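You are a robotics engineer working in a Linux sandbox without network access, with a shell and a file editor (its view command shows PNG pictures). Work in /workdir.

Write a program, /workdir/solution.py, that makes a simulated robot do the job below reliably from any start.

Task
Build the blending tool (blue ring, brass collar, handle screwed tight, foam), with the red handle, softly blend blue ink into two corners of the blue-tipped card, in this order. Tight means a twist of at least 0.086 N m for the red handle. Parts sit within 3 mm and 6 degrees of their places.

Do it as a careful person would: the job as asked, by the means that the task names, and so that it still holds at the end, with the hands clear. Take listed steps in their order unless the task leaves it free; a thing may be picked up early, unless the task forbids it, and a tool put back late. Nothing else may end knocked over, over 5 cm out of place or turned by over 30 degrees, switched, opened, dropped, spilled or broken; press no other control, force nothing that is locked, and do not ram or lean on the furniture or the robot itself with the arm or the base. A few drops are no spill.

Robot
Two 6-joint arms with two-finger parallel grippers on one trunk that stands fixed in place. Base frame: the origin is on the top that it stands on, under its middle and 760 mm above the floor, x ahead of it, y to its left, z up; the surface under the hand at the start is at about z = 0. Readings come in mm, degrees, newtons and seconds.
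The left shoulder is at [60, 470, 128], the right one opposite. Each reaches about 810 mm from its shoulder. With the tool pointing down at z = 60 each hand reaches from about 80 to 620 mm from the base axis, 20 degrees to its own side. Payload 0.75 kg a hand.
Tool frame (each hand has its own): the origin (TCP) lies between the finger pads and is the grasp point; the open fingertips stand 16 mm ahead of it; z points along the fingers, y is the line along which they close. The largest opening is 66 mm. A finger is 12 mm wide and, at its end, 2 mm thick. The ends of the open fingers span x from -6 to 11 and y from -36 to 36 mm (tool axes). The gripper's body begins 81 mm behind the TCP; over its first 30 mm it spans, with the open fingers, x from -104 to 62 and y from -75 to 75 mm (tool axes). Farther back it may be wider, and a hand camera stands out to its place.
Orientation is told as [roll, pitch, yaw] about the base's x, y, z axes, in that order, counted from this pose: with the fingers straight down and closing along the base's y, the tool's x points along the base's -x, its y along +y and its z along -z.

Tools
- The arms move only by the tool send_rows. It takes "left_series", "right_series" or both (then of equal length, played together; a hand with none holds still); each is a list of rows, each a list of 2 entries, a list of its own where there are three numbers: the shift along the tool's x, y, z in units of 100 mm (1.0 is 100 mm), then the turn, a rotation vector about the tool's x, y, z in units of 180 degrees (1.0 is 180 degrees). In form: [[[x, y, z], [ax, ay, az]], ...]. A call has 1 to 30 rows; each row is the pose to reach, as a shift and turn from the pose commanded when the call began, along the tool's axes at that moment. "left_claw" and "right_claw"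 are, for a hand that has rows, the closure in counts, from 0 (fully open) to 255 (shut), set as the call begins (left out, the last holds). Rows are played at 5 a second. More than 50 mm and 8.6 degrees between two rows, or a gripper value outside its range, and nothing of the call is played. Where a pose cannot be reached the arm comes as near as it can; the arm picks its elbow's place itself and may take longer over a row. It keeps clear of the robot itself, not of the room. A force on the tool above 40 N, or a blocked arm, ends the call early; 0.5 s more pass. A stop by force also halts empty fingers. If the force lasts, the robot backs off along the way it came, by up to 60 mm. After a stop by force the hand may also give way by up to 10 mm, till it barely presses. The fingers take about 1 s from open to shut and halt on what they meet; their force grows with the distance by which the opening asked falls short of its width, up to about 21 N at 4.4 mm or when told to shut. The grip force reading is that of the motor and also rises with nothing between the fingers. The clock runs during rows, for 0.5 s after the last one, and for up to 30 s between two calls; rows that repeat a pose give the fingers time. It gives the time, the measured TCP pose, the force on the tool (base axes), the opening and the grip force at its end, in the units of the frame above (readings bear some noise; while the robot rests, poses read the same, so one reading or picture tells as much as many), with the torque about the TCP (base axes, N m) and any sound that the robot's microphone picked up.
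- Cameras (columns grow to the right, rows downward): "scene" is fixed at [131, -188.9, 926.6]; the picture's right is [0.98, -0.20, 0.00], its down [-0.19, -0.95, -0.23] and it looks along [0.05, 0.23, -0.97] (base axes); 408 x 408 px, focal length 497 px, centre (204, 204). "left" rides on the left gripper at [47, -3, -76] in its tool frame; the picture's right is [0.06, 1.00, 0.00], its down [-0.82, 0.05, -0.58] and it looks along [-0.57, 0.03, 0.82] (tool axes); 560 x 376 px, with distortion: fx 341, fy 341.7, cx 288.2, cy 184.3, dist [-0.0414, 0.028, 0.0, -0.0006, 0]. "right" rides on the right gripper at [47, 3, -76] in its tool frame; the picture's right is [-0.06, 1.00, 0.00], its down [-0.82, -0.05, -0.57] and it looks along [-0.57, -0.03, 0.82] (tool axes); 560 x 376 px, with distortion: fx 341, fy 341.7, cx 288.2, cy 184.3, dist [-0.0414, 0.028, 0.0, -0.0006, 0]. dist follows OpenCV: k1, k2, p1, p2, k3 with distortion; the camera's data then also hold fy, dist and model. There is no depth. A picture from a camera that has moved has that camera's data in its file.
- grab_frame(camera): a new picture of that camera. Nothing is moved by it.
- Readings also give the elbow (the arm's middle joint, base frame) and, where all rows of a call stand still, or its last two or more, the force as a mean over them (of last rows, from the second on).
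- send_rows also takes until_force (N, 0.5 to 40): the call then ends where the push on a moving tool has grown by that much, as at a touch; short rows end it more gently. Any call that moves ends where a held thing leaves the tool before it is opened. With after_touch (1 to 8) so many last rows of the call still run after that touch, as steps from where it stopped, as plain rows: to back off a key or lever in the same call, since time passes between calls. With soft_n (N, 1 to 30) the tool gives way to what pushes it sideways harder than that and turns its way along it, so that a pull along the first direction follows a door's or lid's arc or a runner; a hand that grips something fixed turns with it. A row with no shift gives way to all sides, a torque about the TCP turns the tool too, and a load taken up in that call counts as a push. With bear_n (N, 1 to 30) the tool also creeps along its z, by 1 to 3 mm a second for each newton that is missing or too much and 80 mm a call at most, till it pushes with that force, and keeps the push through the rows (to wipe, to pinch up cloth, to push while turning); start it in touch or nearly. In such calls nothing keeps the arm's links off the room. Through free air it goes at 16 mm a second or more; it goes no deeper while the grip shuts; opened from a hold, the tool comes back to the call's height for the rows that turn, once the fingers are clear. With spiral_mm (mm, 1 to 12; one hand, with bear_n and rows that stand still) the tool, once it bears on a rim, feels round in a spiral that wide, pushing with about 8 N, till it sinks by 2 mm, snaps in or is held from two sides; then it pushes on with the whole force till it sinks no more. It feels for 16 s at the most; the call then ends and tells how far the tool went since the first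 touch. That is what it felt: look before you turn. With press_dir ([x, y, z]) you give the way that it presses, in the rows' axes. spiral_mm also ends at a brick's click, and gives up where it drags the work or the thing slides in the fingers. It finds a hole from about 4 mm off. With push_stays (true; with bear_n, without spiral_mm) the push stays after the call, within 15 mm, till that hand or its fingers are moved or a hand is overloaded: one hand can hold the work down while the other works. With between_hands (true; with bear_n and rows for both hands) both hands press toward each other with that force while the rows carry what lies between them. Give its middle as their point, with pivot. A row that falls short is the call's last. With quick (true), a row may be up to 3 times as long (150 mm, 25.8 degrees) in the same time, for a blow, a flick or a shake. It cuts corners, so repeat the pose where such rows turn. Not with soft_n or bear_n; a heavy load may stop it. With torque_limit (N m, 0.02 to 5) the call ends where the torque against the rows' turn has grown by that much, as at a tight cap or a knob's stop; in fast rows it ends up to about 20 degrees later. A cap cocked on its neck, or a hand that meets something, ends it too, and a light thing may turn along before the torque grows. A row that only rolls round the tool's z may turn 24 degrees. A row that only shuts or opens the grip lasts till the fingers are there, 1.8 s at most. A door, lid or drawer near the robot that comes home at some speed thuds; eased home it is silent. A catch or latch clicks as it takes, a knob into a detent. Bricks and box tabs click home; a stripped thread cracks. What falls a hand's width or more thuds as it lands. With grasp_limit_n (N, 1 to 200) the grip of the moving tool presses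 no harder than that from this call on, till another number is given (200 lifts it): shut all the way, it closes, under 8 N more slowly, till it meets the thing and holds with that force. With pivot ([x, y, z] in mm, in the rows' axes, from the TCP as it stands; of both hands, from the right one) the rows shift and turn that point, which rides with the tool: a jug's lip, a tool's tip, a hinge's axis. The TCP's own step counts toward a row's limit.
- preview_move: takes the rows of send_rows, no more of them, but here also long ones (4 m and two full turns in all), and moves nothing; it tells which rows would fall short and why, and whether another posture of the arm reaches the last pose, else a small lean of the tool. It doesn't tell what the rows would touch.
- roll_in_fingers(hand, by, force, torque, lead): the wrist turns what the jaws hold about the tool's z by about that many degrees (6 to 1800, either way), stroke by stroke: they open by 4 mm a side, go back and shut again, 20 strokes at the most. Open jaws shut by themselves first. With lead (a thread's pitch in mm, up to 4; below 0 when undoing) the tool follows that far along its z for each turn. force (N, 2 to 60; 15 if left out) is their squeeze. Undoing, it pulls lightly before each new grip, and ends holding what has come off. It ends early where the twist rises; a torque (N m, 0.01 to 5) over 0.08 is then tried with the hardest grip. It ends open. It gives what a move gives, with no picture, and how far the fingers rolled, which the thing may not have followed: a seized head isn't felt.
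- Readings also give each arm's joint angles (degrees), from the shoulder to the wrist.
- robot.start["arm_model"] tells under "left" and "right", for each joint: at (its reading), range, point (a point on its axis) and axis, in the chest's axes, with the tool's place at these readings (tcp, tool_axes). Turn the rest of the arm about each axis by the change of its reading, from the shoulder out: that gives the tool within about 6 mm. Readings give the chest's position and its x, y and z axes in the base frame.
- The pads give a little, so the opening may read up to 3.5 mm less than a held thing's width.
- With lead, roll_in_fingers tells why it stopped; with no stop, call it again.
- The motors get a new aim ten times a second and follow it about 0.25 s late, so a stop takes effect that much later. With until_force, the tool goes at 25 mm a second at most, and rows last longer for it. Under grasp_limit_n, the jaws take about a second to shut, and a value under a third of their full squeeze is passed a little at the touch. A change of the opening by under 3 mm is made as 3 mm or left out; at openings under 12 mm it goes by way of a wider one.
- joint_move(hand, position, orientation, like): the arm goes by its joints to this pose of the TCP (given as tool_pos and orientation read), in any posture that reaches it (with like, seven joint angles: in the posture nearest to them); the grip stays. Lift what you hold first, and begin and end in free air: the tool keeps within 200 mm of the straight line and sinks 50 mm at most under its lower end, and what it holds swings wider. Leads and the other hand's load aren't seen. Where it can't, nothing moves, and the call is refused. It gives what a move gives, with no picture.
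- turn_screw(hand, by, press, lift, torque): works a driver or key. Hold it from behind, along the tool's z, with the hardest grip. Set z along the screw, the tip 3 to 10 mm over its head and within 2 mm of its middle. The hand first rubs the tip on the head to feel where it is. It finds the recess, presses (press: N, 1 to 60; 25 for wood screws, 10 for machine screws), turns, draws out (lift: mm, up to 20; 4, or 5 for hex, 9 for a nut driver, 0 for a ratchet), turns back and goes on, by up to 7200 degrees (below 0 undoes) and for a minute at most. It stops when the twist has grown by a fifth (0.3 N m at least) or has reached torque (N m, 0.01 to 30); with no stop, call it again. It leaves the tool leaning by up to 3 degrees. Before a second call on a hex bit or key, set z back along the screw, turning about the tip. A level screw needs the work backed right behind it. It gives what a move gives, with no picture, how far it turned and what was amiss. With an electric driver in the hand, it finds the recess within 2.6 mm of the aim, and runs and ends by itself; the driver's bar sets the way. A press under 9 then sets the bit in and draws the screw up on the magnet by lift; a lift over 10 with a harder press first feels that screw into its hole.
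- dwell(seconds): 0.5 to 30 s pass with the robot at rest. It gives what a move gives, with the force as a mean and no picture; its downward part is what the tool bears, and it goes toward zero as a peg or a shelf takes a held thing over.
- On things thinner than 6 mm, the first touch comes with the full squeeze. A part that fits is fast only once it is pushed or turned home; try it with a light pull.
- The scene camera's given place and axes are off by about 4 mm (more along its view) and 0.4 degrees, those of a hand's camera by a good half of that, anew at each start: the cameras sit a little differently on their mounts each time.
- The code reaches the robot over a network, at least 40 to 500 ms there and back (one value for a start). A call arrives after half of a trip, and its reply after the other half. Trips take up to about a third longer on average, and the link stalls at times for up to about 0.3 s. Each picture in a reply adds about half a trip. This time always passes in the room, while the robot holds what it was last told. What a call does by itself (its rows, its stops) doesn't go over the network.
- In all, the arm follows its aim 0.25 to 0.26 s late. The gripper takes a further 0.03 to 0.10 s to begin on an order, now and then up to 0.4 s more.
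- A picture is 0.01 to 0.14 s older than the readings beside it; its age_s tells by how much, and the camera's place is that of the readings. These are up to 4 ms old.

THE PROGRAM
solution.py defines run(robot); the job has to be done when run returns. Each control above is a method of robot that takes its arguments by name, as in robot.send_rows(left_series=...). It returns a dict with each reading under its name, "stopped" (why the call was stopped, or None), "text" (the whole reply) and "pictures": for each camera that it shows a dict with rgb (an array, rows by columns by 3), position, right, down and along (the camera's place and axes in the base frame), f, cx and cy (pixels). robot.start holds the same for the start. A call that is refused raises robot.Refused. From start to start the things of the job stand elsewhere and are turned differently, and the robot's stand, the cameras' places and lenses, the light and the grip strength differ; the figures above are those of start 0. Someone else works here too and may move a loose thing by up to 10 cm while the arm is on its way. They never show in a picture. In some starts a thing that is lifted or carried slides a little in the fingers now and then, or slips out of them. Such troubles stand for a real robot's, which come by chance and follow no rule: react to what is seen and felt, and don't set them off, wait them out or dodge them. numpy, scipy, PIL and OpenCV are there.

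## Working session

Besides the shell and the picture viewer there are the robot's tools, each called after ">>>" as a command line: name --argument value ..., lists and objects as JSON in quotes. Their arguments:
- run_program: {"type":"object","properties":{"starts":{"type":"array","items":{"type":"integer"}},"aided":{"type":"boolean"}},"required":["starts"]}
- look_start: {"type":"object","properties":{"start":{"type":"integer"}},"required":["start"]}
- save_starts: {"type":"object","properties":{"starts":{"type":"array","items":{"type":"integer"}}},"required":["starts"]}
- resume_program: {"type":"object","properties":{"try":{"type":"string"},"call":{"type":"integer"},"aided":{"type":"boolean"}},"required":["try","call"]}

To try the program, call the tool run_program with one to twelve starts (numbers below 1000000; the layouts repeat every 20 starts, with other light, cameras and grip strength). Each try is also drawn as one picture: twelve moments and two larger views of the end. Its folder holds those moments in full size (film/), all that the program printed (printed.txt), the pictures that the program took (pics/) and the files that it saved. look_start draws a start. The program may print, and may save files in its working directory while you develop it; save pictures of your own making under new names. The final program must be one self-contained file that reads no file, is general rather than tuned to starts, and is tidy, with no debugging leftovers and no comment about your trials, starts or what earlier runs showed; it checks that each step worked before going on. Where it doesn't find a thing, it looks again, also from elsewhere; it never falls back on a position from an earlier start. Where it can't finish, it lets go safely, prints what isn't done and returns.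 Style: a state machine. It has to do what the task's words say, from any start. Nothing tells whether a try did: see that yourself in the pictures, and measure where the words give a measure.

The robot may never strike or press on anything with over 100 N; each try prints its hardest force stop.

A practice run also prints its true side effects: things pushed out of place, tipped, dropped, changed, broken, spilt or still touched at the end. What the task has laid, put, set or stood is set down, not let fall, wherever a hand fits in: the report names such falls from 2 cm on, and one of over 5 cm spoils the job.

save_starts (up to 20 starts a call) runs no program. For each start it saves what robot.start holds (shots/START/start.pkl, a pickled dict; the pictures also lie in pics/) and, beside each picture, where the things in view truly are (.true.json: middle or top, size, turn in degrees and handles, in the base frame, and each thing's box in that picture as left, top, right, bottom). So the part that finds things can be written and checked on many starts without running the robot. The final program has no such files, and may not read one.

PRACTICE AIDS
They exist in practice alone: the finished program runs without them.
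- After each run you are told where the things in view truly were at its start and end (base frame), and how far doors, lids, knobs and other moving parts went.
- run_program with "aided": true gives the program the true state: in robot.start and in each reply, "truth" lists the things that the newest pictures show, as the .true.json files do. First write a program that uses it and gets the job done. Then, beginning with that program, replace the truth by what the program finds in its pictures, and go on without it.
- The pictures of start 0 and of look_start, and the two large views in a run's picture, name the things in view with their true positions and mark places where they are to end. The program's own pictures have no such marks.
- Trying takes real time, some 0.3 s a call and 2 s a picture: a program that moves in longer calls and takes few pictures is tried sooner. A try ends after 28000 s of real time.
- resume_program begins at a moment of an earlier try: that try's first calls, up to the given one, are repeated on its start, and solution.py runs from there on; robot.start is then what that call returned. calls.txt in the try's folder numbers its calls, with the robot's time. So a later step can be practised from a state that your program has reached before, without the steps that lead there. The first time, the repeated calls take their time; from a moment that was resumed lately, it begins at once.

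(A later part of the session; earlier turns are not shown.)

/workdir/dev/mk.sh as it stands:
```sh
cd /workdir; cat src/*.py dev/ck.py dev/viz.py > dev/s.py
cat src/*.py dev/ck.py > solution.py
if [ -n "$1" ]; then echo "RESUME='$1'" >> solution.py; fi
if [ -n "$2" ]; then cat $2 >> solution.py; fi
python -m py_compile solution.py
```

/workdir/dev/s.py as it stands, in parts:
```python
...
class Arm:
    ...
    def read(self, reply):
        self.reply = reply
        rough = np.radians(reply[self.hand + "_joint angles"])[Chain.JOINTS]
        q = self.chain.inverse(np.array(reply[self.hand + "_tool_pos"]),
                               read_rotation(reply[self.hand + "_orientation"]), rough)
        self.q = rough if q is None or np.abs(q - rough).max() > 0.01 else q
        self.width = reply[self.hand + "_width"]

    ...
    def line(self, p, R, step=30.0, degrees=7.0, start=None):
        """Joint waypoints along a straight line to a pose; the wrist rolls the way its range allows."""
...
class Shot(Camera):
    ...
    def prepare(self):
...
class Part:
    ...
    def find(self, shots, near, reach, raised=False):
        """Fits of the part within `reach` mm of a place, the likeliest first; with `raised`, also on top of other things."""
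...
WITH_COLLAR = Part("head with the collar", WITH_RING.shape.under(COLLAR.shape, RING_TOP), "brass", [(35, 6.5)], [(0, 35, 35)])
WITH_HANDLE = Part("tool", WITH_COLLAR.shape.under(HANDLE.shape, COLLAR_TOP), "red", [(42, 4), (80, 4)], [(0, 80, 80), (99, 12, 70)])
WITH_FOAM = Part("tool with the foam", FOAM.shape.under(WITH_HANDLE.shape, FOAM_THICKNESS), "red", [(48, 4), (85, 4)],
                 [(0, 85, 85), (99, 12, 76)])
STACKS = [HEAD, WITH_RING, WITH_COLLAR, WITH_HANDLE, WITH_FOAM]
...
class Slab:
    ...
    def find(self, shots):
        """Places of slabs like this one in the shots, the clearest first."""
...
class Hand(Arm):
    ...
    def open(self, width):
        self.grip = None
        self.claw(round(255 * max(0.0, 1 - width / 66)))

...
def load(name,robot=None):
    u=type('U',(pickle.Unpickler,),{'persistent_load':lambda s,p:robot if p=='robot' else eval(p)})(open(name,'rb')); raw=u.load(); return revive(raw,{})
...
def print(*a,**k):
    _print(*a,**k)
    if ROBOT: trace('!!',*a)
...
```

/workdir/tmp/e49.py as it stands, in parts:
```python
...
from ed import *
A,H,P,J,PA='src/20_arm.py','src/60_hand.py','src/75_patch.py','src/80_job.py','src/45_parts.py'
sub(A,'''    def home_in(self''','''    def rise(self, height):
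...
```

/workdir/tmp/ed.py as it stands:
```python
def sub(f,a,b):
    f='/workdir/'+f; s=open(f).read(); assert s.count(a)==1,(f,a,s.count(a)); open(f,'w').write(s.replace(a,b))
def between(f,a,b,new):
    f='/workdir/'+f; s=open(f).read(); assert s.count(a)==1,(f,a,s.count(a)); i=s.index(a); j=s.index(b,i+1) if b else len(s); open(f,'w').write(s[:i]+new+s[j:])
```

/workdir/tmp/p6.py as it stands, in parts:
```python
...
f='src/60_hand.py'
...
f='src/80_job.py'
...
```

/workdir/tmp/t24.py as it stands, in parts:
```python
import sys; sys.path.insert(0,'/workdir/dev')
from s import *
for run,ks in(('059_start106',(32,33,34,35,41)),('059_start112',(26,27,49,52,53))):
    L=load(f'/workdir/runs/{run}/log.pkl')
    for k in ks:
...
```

>>> run_program --starts '[112,106]' --aided true

```text
start 112: the program ran to its end; ended at 1146 s after 576 calls; force stops 0; side effects: none; picture: runs/060_start112/film.png
truly, at the start (base frame, mm): wooden head middle [193.0, -101.0, 22.0], turned -11.0 degrees; blue ring middle [173.0, -162.0, 4.0], turned -86.0 degrees; brass collar middle [349.0, -220.0, 4.0], turned -150.0 degrees; fresh foam disc middle [278.0, -174.0, 12.0], turned -90.0 degrees; red handle middle [297.0, -99.0, 9.0], turned -62.0 degrees; white card with a blue corner middle [289.0, 127.0, 1.0], its own corners [[220.0, 181.0, 0.0], [219.0, 73.0, 0.0], [359.0, 72.0, 0.0], [359.0, 180.0, 0.0]], 100% lying open; blending tool for blue ink middle [303.0, 44.0, 13.0], turned -84.0 degrees; blue foam pad middle [342.0, 49.0, 19.0], turned -84.0 degrees; heat tool switch middle [355.0, -436.0, 55.0], turned to -12.0 degrees (shut -12.0, open 12.0); craft heat tool middle [296.0, -435.0, 25.0], turned -90.0 degrees; black ink pad lid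 middle [504.0, -15.0, 12.0], turned -106.0 degrees; rubber roller middle [335.0, -320.0, 16.0], turned to 1.8 degrees (shut 0.0, open 360.0); black ink pad middle [504.0, -15.0, 8.0], turned -106.0 degrees; blending parts board middle [252.0, -200.0, 9.0], turned 90.0 degrees; embosser lever middle [268.0, -640.0, 115.0], turned to -0.0 degrees (shut 0.0, open 33.0); teal ink pad lid middle [500.0, 110.0, 12.0], turned -87.0 degrees
truly, at the end (base frame, mm): wooden head middle [204.0, 18.0, 43.0], turned 26.0 degrees; blue ring middle [204.0, 19.0, 44.0], turned -137.0 degrees; brass collar middle [205.0, 17.0, 52.0], turned -55.0 degrees; fresh foam disc middle [205.0, 19.0, 18.0], turned -129.0 degrees; red handle middle [204.0, 17.0, 84.0], turned 32.0 degrees; white card with a blue corner middle [289.0, 127.0, 1.0], its own corners [[220.0, 181.0, 0.0], [219.0, 73.0, 0.0], [359.0, 72.0, 0.0], [359.0, 180.0, 0.0]], 100% lying open; blending tool for blue ink middle [303.0, 44.0, 13.0], turned -84.0 degrees; blue foam pad middle [342.0, 49.0, 19.0], turned -84.0 degrees; blending parts board middle [252.0, -200.0, 9.0], turned 90.0 degrees; embosser lever middle [268.0, -640.0, 115.0], turned to -0.0 degrees (shut 0.0, open 33.0); heat tool switch middle [355.0, -436.0, 55.0], turned to -12.0 degrees (shut -12.0, open 12.0); craft heat tool middle [296.0, -435.0, 25.0], turned -90.0 degrees; embosser die middle [310.0, -640.0, 23.0], slid to -0.0 (shut 0.0, open 8.0); black ink pad lid middle [504.0, -15.0, 12.0], turned -106.0 degrees; black ink pad middle [504.0, -15.0, 8.0], turned -106.0 degrees; seal embosser middle [287.0, -640.0, 43.0], turned -90.0 degrees
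truly, parts that move: heat tool switch turns from -12 (shut) to 12 (open) degrees: -12 at the start, -12 to -12 on the way, -12 at the end; rubber roller turns from 0 (shut) to 360 (open) degrees: 1.8 at the start, 1.8 to 1.8 on the way, 1.8 at the end; embosser lever turns from 0 (shut) to 33 (open) degrees: -0 at the start, -0 to -0 on the way, -0 at the end; embosser die slides from 0 (shut) to 8 (open) mm: -0 at the start, -0 to -0 on the way, -0 at the end
Trouble with tightening the handle: the held thing left the tool (test)
The handle is tight: its twist rose by 0.18 N m.
Trouble with inking the foam: the held thing left the tool (test)

start 106: the program ran to its end; ended at 1304 s after 641 calls; force stops 0; side effects: none; picture: runs/060_start106/film.png
truly, at the start (base frame, mm): wooden head middle [251.0, -59.0, 22.0], turned 91.0 degrees; blue ring middle [189.0, -64.0, 4.0], turned -79.0 degrees; brass collar middle [300.0, -62.0, 4.0], turned 48.0 degrees; fresh foam disc middle [278.0, -124.0, 12.0], turned -90.0 degrees; red handle middle [363.0, -155.0, 9.0], turned 8.0 degrees; white card with a blue corner middle [289.0, 177.0, 1.0], its own corners [[220.0, 231.0, 0.0], [219.0, 123.0, 0.0], [359.0, 122.0, 0.0], [359.0, 230.0, 0.0]], 100% lying open; blending tool for blue ink middle [303.0, 94.0, 13.0], turned -84.0 degrees; blue foam pad middle [342.0, 99.0, 19.0], turned -84.0 degrees; heat tool switch middle [355.0, -386.0, 55.0], turned to -12.0 degrees (shut -12.0, open 12.0); blending parts board middle [252.0, -150.0, 9.0], turned 90.0 degrees; craft heat tool middle [296.0, -385.0, 25.0], turned -90.0 degrees; rubber roller middle [335.0, -270.0, 16.0], turned to 1.8 degrees (shut 0.0, open 360.0); black ink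 pad lid middle [504.0, 35.0, 12.0], turned -106.0 degrees; black ink pad middle [504.0, 35.0, 8.0], turned -106.0 degrees; rubber stamp middle [505.0, -100.0, 12.0], turned -76.0 degrees; craft heat tool cord middle [521.0, -447.0, 8.0]
truly, at the end (base frame, mm): wooden head middle [178.0, 62.0, 47.0], turned 178.0 degrees; blue ring middle [178.0, 62.0, 49.0], turned -62.0 degrees; brass collar middle [178.0, 62.0, 57.0], turned -158.0 degrees; fresh foam disc middle [178.0, 62.0, 22.0], turned 138.0 degrees; red handle middle [178.0, 61.0, 89.0], turned 74.0 degrees; white card with a blue corner middle [289.0, 177.0, 1.0], its own corners [[220.0, 231.0, 0.0], [219.0, 123.0, 0.0], [359.0, 122.0, 0.0], [359.0, 230.0, 0.0]], 100% lying open; blending tool for blue ink middle [303.0, 94.0, 13.0], turned -84.0 degrees; blue foam pad middle [342.0, 99.0, 19.0], turned -84.0 degrees; embosser lever middle [267.0, -590.0, 115.0], turned to -0.0 degrees (shut 0.0, open 33.0); blending parts board middle [252.0, -150.0, 9.0], turned 90.0 degrees; heat tool switch middle [355.0, -386.0, 55.0], turned to -12.0 degrees (shut -12.0, open 12.0); craft heat tool middle [296.0, -385.0, 25.0], turned -90.0 degrees; blue ink pad middle [304.0, 295.0, 8.0], turned -30.0 degrees; embosser die middle [310.0, -590.0, 23.0], slid to -0.0 (shut 0.0, open 8.0); seal embosser middle [287.0, -590.0, 43.0], turned -90.0 degrees; black ink pad lid middle [504.0, 35.0, 12.0], turned -106.0 degrees
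truly, parts that move: heat tool switch turns from -12 (shut) to 12 (open) degrees: -12 at the start, -12 to -12 on the way, -12 at the end; rubber roller turns from 0 (shut) to 360 (open) degrees: 1.8 at the start, 1.8 to 1.8 on the way, 1.8 at the end; mister trigger turns from 0 (shut) to 22 (open) degrees: -0 at the start, -0 to -0 on the way, -0 at the end; embosser lever turns from 0 (shut) to 33 (open) degrees: -0 at the start, -0 to -0 on the way, -0 at the end; embosser die slides from 0 (shut) to 8 (open) mm: -0 at the start, -0 to -0 on the way, -0 at the end
The handle is tight: its twist rose by 0.15 N m.
Trouble with the foam: the held thing left the tool (test)
Trouble with emptying the hands: the right hand was stopped: stopped in row 2 (right hand): the held thing left the tool; the commanded pose is now the measured one
Trouble with blending two corners: the held thing left the tool (test)
```

```bash
cd /workdir; for r in runs/060_*; do echo $r; sed -n '/DROP/,$p' $r/trace.txt | grep -E "^(DROP|==|!!|examine|grasp|put|sunk|width|over foam|SOUND)" | cut -c1-215; done
```

```text
runs/060_start106
DROP FOAM [ 280.54 -126.05   57.06]
!! Trouble with the foam: the held thing left the tool (test)
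put tool -0.01 [280.52 -39.7   52.59] [ 0.  0. -1.] tilt 0.00
!! Trouble with emptying the hands: the right hand was stopped: stopped in row 2 (right hand): the held thing left the tool; the commanded pose is now the measured one
== INSPECT call 407 t771 p64 head[315,-10,15]t96y-42 ring[316,-9,16]t96y151 llar[322,-3,15]t96y-44 ndle[343,21,11]t96y123 disc[298,-28,18]t85y-38
examine [279.83 -39.72  45.5 ] [('tool', ([290.02, -13.69,  21.52]), 81, 0.2), ('tool with the foam', ([298.56, -32.66,  21.56]), 82, 0.48)] #32
examine [331.71   1.75  14.51] [('tool', ([303.53, -28.52,  18.92]), 83, 0.68), ('tool with the foam', ([299.16, -32.18,  21.17]), 82, 0.54)] #33
grasp tool right (([334.75,   4.8 ,  21.56]), ([ 0.,  0., -1.]), 34)
width 16.90
put tool -1.71 [336.8    5.59  21.36] [ 0.  0. -1.] tilt 84.18
sunk [ 0.45 -0.01 -1.7 ]
== INSPECT call 441 t854 p71 head[322,29,15]t96y-149 ring[323,28,16]t96y44 llar[326,20,15]t96y-151 ndle[343,-7,11]t96y16 disc[310,50,18]t85y-145
examine [337.93   4.63  11.24] [('tool', ([314.21,  44.12,  19.97]), 82, 0.65), ('tool with the foam', ([311.58,  48.64,  20.99]), 81, 0.67)] #37
grasp tool with the foam right (([340.09,  -0.05,  18.86]), ([-0.32,  0.55, -0.77]), 34)
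width 16.90
put tool with the foam -0.24 [334.34  -0.01  56.85] [ 0.83 -0.01 -0.56] tilt 0.00
sunk [ 0.1  -0.84 -0.42]
== INSPECT call 471 t918 p76 head[336,2,28]t1y-95 ring[335,3,29]t1y25 llar[336,2,37]t1y-72 ndle[336,3,70]t1y161 disc[336,2,3]t180y-135
examine [340.25  -0.91  47.9 ] [('tool', ([339.09,  -0.56,  -0.  ]), 0, 0.47), ('tool with the foam', ([339.34,  -0.55,   0.  ]), 0, 0.74)] #41
== HAND_OVER call 476 t928 p78 head[336,2,28]t1y-95 ring[335,3,29]t1y25 llar[336,2,37]t1y-72 ndle[336,3,70]t1y161 disc[336,2,3]t180y-135
grasp tool with the foam left (([339.84,  -1.41,  59.6 ]), ([ 0.,  0., -1.]), 34)
width 16.40
== INK call 487 t958 p80 head[336,1,47]t1y-95 ring[336,1,49]t1y25 llar[336,1,56]t1y-72 ndle[336,2,89]t1y161 disc[336,1,22]t180y-135
== BLEND call 525 t1029 p83 head[307,293,84]t3y-74 ring[306,293,86]t3y46 llar[306,292,94]t3y-50 ndle[305,294,126]t3y-177 disc[308,292,60]t177y-114
DROP BLEND [165.2  110.37  69.8 ]
!! Trouble with blending two corners: the held thing left the tool (test)
== INSPECT call 533 t1049 p83 head[153,125,15]t96y-136 ring[152,126,14]t96y51 llar[146,131,14]t96y-139 ndle[123,153,11]t96y-102 disc[171,108,17]t85y-131
examine [169.53 114.14  48.3 ] [('tool', ([172.33, 106.93,  19.1 ]), 82, 0.67), ('tool with the foam', ([175.82, 103.03,  20.95]), 82, 0.58)] #49
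examine [140.75 139.06  12.71] [('tool', ([171.86, 106.64,  20.34]), 82, 0.61), ('tool with the foam', ([175.68, 102.76,  21.19]), 82, 0.58)] #50
grasp tool right None
grasp tool left (([144.06, 134.81,  22.33]), ([ 0.,  0., -1.]), 34)
width 16.60
put tool -1.09 [179.86  50.85  24.87] [ 0.  0. -1.] tilt 87.60
sunk [ 1.55 -1.15 -3.44]
== INSPECT call 566 t1128 p90 head[179,33,15]t96y179 ring[178,34,14]t96y6 llar[178,42,14]t96y176 ndle[177,74,11]t96y-146 disc[180,8,17]t85y-175
examine [181.74  53.57  10.89] [('tool', ([182.1 ,   9.75,  20.4 ]), 82, 0.5), ('tool with the foam', ([182.78,   4.09,  19.43]), 82, 0.61)] #54
grasp tool with the foam right (([182.24,  55.17,  20.37]), ([ 0.,  0., -1.]), 34)
width 16.60
put tool with the foam -2.70 [178.78  60.54  22.91] [ 0.  0. -1.] tilt 84.18
sunk [ 0.96  1.29 -2.91]
== INSPECT call 597 t1202 p95 head[154,74,15]t96y59 ring[155,73,14]t96y-114 llar[163,70,14]t96y55 ndle[190,54,11]t96y93 disc[132,86,17]t85y64
examine [177.77  63.15  10.32] [('tool', ([139.23,  79.02,  27.25]), 77, 0.56), ('tool with the foam', ([134.61,  82.69,  25.47]), 79, 0.52)] #58
grasp tool right (([184.19,  56.41,  23.02]), ([-0.57,  0.29, -0.77]), 34)
width 16.60
put tool -0.45 [174.52  50.54  52.09] [ 0.42  0.71 -0.56] tilt 0.00
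sunk [3.   1.72 3.96]
== INSPECT call 624 t1261 p100 head[178,61,28]t1y178 ring[178,61,29]t1y-63 llar[178,61,37]t1y-159 ndle[179,61,70]t1y74 disc[177,61,3]t180y138
examine [183.03  61.83  49.83] [('tool', ([182.83,  59.44,   3.18]), 0, 0.42), ('tool with the foam', ([182.03,  59.64,  -0.  ]), 0, 0.66)] #62
== HAND_OVER call 630 t1276 p102 head[178,61,28]t1y178 ring[178,61,29]t1y-63 llar[178,61,37]t1y-159 ndle[179,61,70]t1y74 disc[177,61,3]t180y138
grasp tool with the foam left (([182.03,  58.64,  59.6 ]), ([ 0.,  0., -1.]), 34)
width 16.60
== BLEND call 641 t1304 p104 head[178,62,47]t1y178 ring[178,62,48]t1y-62 llar[178,62,56]t1y-158 ndle[178,61,88]t1y74 disc[178,62,22]t179y138
runs/060_start112
DROP TIGHTEN [291.87  -6.82 130.7 ]
SOUND 270 heard: thud
!! Trouble with tightening the handle: the held thing left the tool (test)
== INSPECT call 274 t501 p55 head[323,-65,15]t96y-161 ring[323,-66,14]t96y18 llar[326,-74,13]t96y-124 ndle[337,-104,11]t96y55 disc[278,-174,12]t180y-90
examine [278.43 -31.05  45.5 ] [('head with the collar', ([320.82, -70.56,  -0.  ]), 0, 0.11), ('tool', ([312.76, -41.69,  23.36]), 80, 0.41)] #26
examine [326.19 -84.41  15.32] [('head with the collar', ([321.6 , -71.27,  -0.  ]), 0, 0.15), ('tool', ([312.18, -42.43,  22.19]), 81, 0.53)] #27
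examine [326.05 -85.13  14.79] [('head with the collar', ([320.75, -81.46,   0.  ]), 0, 0.07), ('tool', ([309.54, -42.23,  17.45]), 84, 0.5)] #28
examine [325.03 -84.47  14.07] [('head with the collar', ([321.38, -72.44,  -0.  ]), 0, 0.15), ('tool', ([312.25, -42.64,  20.8 ]), 82, 0.51)] #29
examine [325.26 -85.74  14.17] [('head with the collar', ([319.58, -82.36,   0.  ]), 0, 0.07), ('tool', ([304.62, -43.82,  21.05]), 81, 0.4)] #30
examine [324.57 -84.15  14.3 ] [('head with the collar', ([315.23, -73.63,   0.  ]), 0, 0.14), ('tool', ([302.96, -47.12,  24.77]), 79, 0.39)] #31
examine [324.94 -84.23  14.7 ] [('head with the collar', ([319.63, -73.64,   0.  ]), 0, 0.13), ('tool', ([312.52, -42.62,  20.6 ]), 82, 0.44)] #32
examine [323.75 -86.23  14.07] [('head with the collar', ([319.03, -72.73,  -0.  ]), 0, 0.14), ('tool', ([304.7 , -45.08,  17.37]), 84, 0.43)] #33
examine [326.12 -84.94  12.64] [('head with the collar', ([322.75, -79.53,  -0.  ]), 0, 0.09), ('tool', ([303.31, -44.92,  24.74]), 79, 0.39)] #34
examine [323.52 -85.5   12.66] [('head with the collar', ([320.4 , -81.46,  -0.  ]), 0, 0.19), ('tool', ([311.73, -41.33,  20.72]), 80, 0.56)] #35
grasp tool right (([327.14, -89.73,  18.82]), ([-0.2 ,  0.61, -0.77]), 34)
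width 16.50
put tool -0.40 [313.53 -79.9   51.53] [ 0.83  0.   -0.56] tilt 0.00
sunk [ 1.78 -1.33 -0.56]
== INSPECT call 367 t750 p90 head[329,-85,22]t0y-83 ring[330,-85,23]t0y114 llar[329,-85,31]t0y-164 ndle[329,-85,63]t0y7 disc[278,-174,12]t180y-90
examine [321.98 -81.38  45.01] [('head with the collar', ([323.27, -82.57,  -0.  ]), 0, 0.17), ('tool', ([323.06, -82.68,  -0.01]), 0, 0.73)] #39
== TIGHTEN call 372 t759 p92 head[329,-85,22]t0y-83 ring[330,-85,23]t0y114 llar[329,-85,31]t0y-164 ndle[329,-85,63]t0y7 disc[278,-174,12]t180y-90
examine [323.06 -82.68  45.49] [('tool', ([322.56, -82.54,   0.  ]), 0, 0.75)] #40
grasp tool right (([323.06, -83.4 ,  54.  ]), ([ 0.,  0., -1.]), 34)
width 16.20
!! The handle is tight: its twist rose by 0.18 N m.
put tool -0.04 [ 360.5  -178.95   54.57] [-0.01 -0.01 -1.  ] tilt 0.00
sunk [1.73 0.89 0.21]
== INSPECT call 460 t892 p101 head[368,-182,22]t0y56 ring[367,-181,23]t0y-107 llar[368,-182,31]t0y-26 ndle[368,-182,63]t0y62 disc[278,-174,12]t180y-90
examine [ 361.84 -178.99   45.74] [('tool', ([ 362.21, -178.8 ,   -0.  ]), 0, 0.76), ('tool with the foam', ([ 362.3 , -178.98,   -0.  ]), 0, 0.49)] #46
== FOAM call 465 t900 p103 head[368,-182,22]t0y56 ring[367,-181,23]t0y-107 llar[368,-182,31]t0y-26 ndle[368,-182,63]t0y62 disc[278,-174,12]t180y-90
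examine [ 272.3  -171.35   11.8 ] [('foam', ([ 272.46, -171.14,    9.  ]), 0, 0.89)] #47
grasp tool right (([ 362.21, -177.81,   54.  ]), ([ 0.,  0., -1.]), 34)
width 16.20
over foam [0.15 0.14 2.4 ] 0.62 0.68
put tool with the foam -0.11 [300.35 -20.41  56.85] [-0.   -0.02 -1.  ] tilt 0.00
sunk [0.85 0.96 0.13]
== INSPECT call 503 t969 p109 head[307,-22,28]t0y82 ring[306,-22,29]t0y-80 llar[307,-22,37]t0y1 ndle[307,-22,69]t0y89 disc[306,-21,3]t180y-73
examine [301.25 -19.39  48.7 ] [('tool', ([300.51, -19.77,  -0.  ]), 0, 0.48), ('tool with the foam', ([300.49, -19.49,   0.  ]), 0, 0.74)] #53
== HAND_OVER call 508 t977 p111 head[307,-22,28]t0y82 ring[306,-22,29]t0y-80 llar[307,-22,37]t0y1 ndle[307,-22,69]t0y89 disc[306,-21,3]t180y-73
grasp tool with the foam left (([300.99, -20.36,  59.6 ]), ([ 0.,  0., -1.]), 34)
width 16.20
== INK call 520 t1006 p113 head[306,-22,43]t1y82 ring[306,-22,45]t1y-80 llar[307,-22,53]t1y1 ndle[306,-22,85]t1y89 disc[306,-20,19]t179y-73
DROP INK [170.13 303.19  71.11]
SOUND 524 heard: thud
!! Trouble with inking the foam: the held thing left the tool (test)
== INSPECT call 529 t1030 p113 head[180,302,15]t96y20 ring[180,301,15]t96y-167 llar[185,294,14]t96y31 ndle[199,266,11]t96y18 disc[169,324,19]t84y-176
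examine [175.09 308.11  48.3 ] [('tool', ([162.42, 323.57,  17.35]), 84, 0.71), ('tool with the foam', ([159.5 , 328.7 ,  19.16]), 83, 0.67)] #56
examine [183.74 283.65  12.66] [('tool', ([161.68, 322.95,  19.63]), 82, 0.64), ('tool with the foam', ([159.04, 327.75,  21.12]), 82, 0.62)] #57
grasp tool right None
grasp tool left (([186.12, 278.15,  19.32]), ([-0.31,  0.56, -0.77]), 34)
width 16.50
put tool -1.08 [204.18  26.97  52.45] [-0.41 -0.72 -0.56] tilt 0.00
sunk [-0.63 -2.6   5.24]
== INSPECT call 558 t1103 p120 head[205,16,28]t0y26 ring[205,16,29]t0y-137 llar[206,15,37]t0y-55 ndle[205,16,69]t0y32 disc[206,17,3]t180y-129
examine [199.71  17.9   51.24] [('tool', ([199.57,  18.65,  -0.  ]), 0, 0.49), ('tool with the foam', ([199.33,  18.49,   0.01]), 0, 0.72)] #61
== HAND_OVER call 563 t1116 p122 head[205,16,28]t0y26 ring[205,16,29]t0y-137 llar[206,15,37]t0y-55 ndle[205,16,69]t0y32 disc[206,17,3]t180y-129
grasp tool with the foam left (([199.33,  17.49,  59.61]), ([ 0.,  0., -1.]), 34)
width 16.50
== INK call 576 t1146 p124 head[204,18,43]t1y26 ring[204,19,44]t1y-137 llar[205,17,52]t1y-55 ndle[204,18,84]t1y32 disc[205,19,18]t179y-129
```

```bash
cd /workdir; cat > tmp/t25.py <<'EOF'
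import sys; sys.path.insert(0,'/workdir/dev')
from s import *
for run,ks in(('060_start112',(26,27,28,30,31,34,56,57)),('060_start106',(32,33,37,49,50,54,58))):
    L=load(f'/workdir/runs/{run}/log.pkl')
    for k in ks:
        line,(shots,part,fit)=L[k]
        for s in shots: s.prepare()
        point=np.array([float(x) for x in line.split('[')[1].split(']')[0].split()])
        t=time.time()
        print(run,k,[(p.name[-4:],f.foot,round(f.tilt),round(float(f.support),2)) for p in(WITH_HANDLE,WITH_FOAM) for f in p.find(shots,point,120)[:1]],'%.1fs'%(time.time()-t))
EOF
python - <<'EOF'
exec(open('/workdir/tmp/ed.py').read())
P='src/45_parts.py'
sub(P,'(99, 12, 70)','(96, 10, 70)'); sub(P,'(99, 12, 76)','(96, 10, 76)')
EOF
sh dev/mk.sh; python tmp/t25.py
```

```text
060_start112 26 [('tool', array([309.79, -41.22,  16.14]), 83, 0.4), ('foam', array([300.37, -40.72,  17.04]), 86, 0.31)] 6.0s
060_start112 27 [('tool', array([310.48, -42.  ,  17.24]), 84, 0.61), ('foam', array([301.81, -40.49,  16.87]), 87, 0.43)] 6.4s
060_start112 28 [('tool', array([308.74, -42.18,  18.64]), 83, 0.68), ('foam', array([301.69, -39.55,  19.61]), 83, 0.29)] 5.3s
060_start112 30 [('tool', array([309.04, -42.39,  16.27]), 83, 0.8), ('foam', array([302.25, -38.95,  19.89]), 83, 0.33)] 5.6s
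060_start112 31 [('tool', array([309.3 , -42.24,  16.83]), 83, 0.46), ('foam', array([300.33, -40.37,  20.29]), 82, 0.32)] 4.8s
060_start112 34 [('tool', array([309.01, -42.46,  19.49]), 83, 0.59), ('foam', array([301.63, -39.45,  19.62]), 83, 0.38)] 5.2s
060_start112 56 [('tool', array([162.47, 323.6 ,  17.34]), 84, 0.71), ('foam', array([159.76, 328.64,  17.92]), 84, 0.71)] 4.1s
060_start112 57 [('tool', array([162.01, 323.22,  18.69]), 83, 0.67), ('foam', array([159.62, 328.29,  18.78]), 83, 0.69)] 5.1s
060_start106 32 [('tool', array([303.25, -28.77,  18.22]), 83, 0.4), ('foam', array([300.25, -32.17,  17.5 ]), 85, 0.48)] 3.8s
060_start106 33 [('tool', array([303.89, -28.57,  18.51]), 83, 0.69), ('foam', array([299.72, -32.4 ,  17.7 ]), 84, 0.67)] 3.9s
060_start106 37 [('tool', array([314.35,  44.13,  19.34]), 83, 0.68), ('foam', array([311.65,  48.87,  19.81]), 83, 0.69)] 4.5s
060_start106 49 [('tool', array([172.35, 107.21,  19.3 ]), 83, 0.64), ('foam', array([176.75, 103.79,  18.23]), 84, 0.68)] 3.7s
060_start106 50 [('tool', array([172.23, 107.38,  18.35]), 83, 0.67), ('foam', array([176.59, 103.72,  17.97]), 84, 0.64)] 5.0s
060_start106 54 [('tool', array([182.84,   9.65,  16.49]), 83, 0.75), ('foam', array([182.92,   4.04,  16.98]), 83, 0.75)] 3.9s
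060_start106 58 [('tool', array([139.19,  82.7 ,  18.95]), 83, 0.63), ('foam', array([134.35,  85.34,  19.27]), 83, 0.66)] 3.8s
```

```bash
cd /workdir && python dev/final.py && python -m py_compile solution.py && wc solution.py && cp solution.py tmp/final_v2.py
```

```text
unused def calibrate
unused def survey
unused def inspect
unused def ring
unused def collar
unused def stand
unused def screw
unused def tighten
unused def foam
unused def hand_over
unused def ink
unused def blend
unused def put_away
undefined []
2230 lines, longest 134
  2229  13562 110326 solution.py
```

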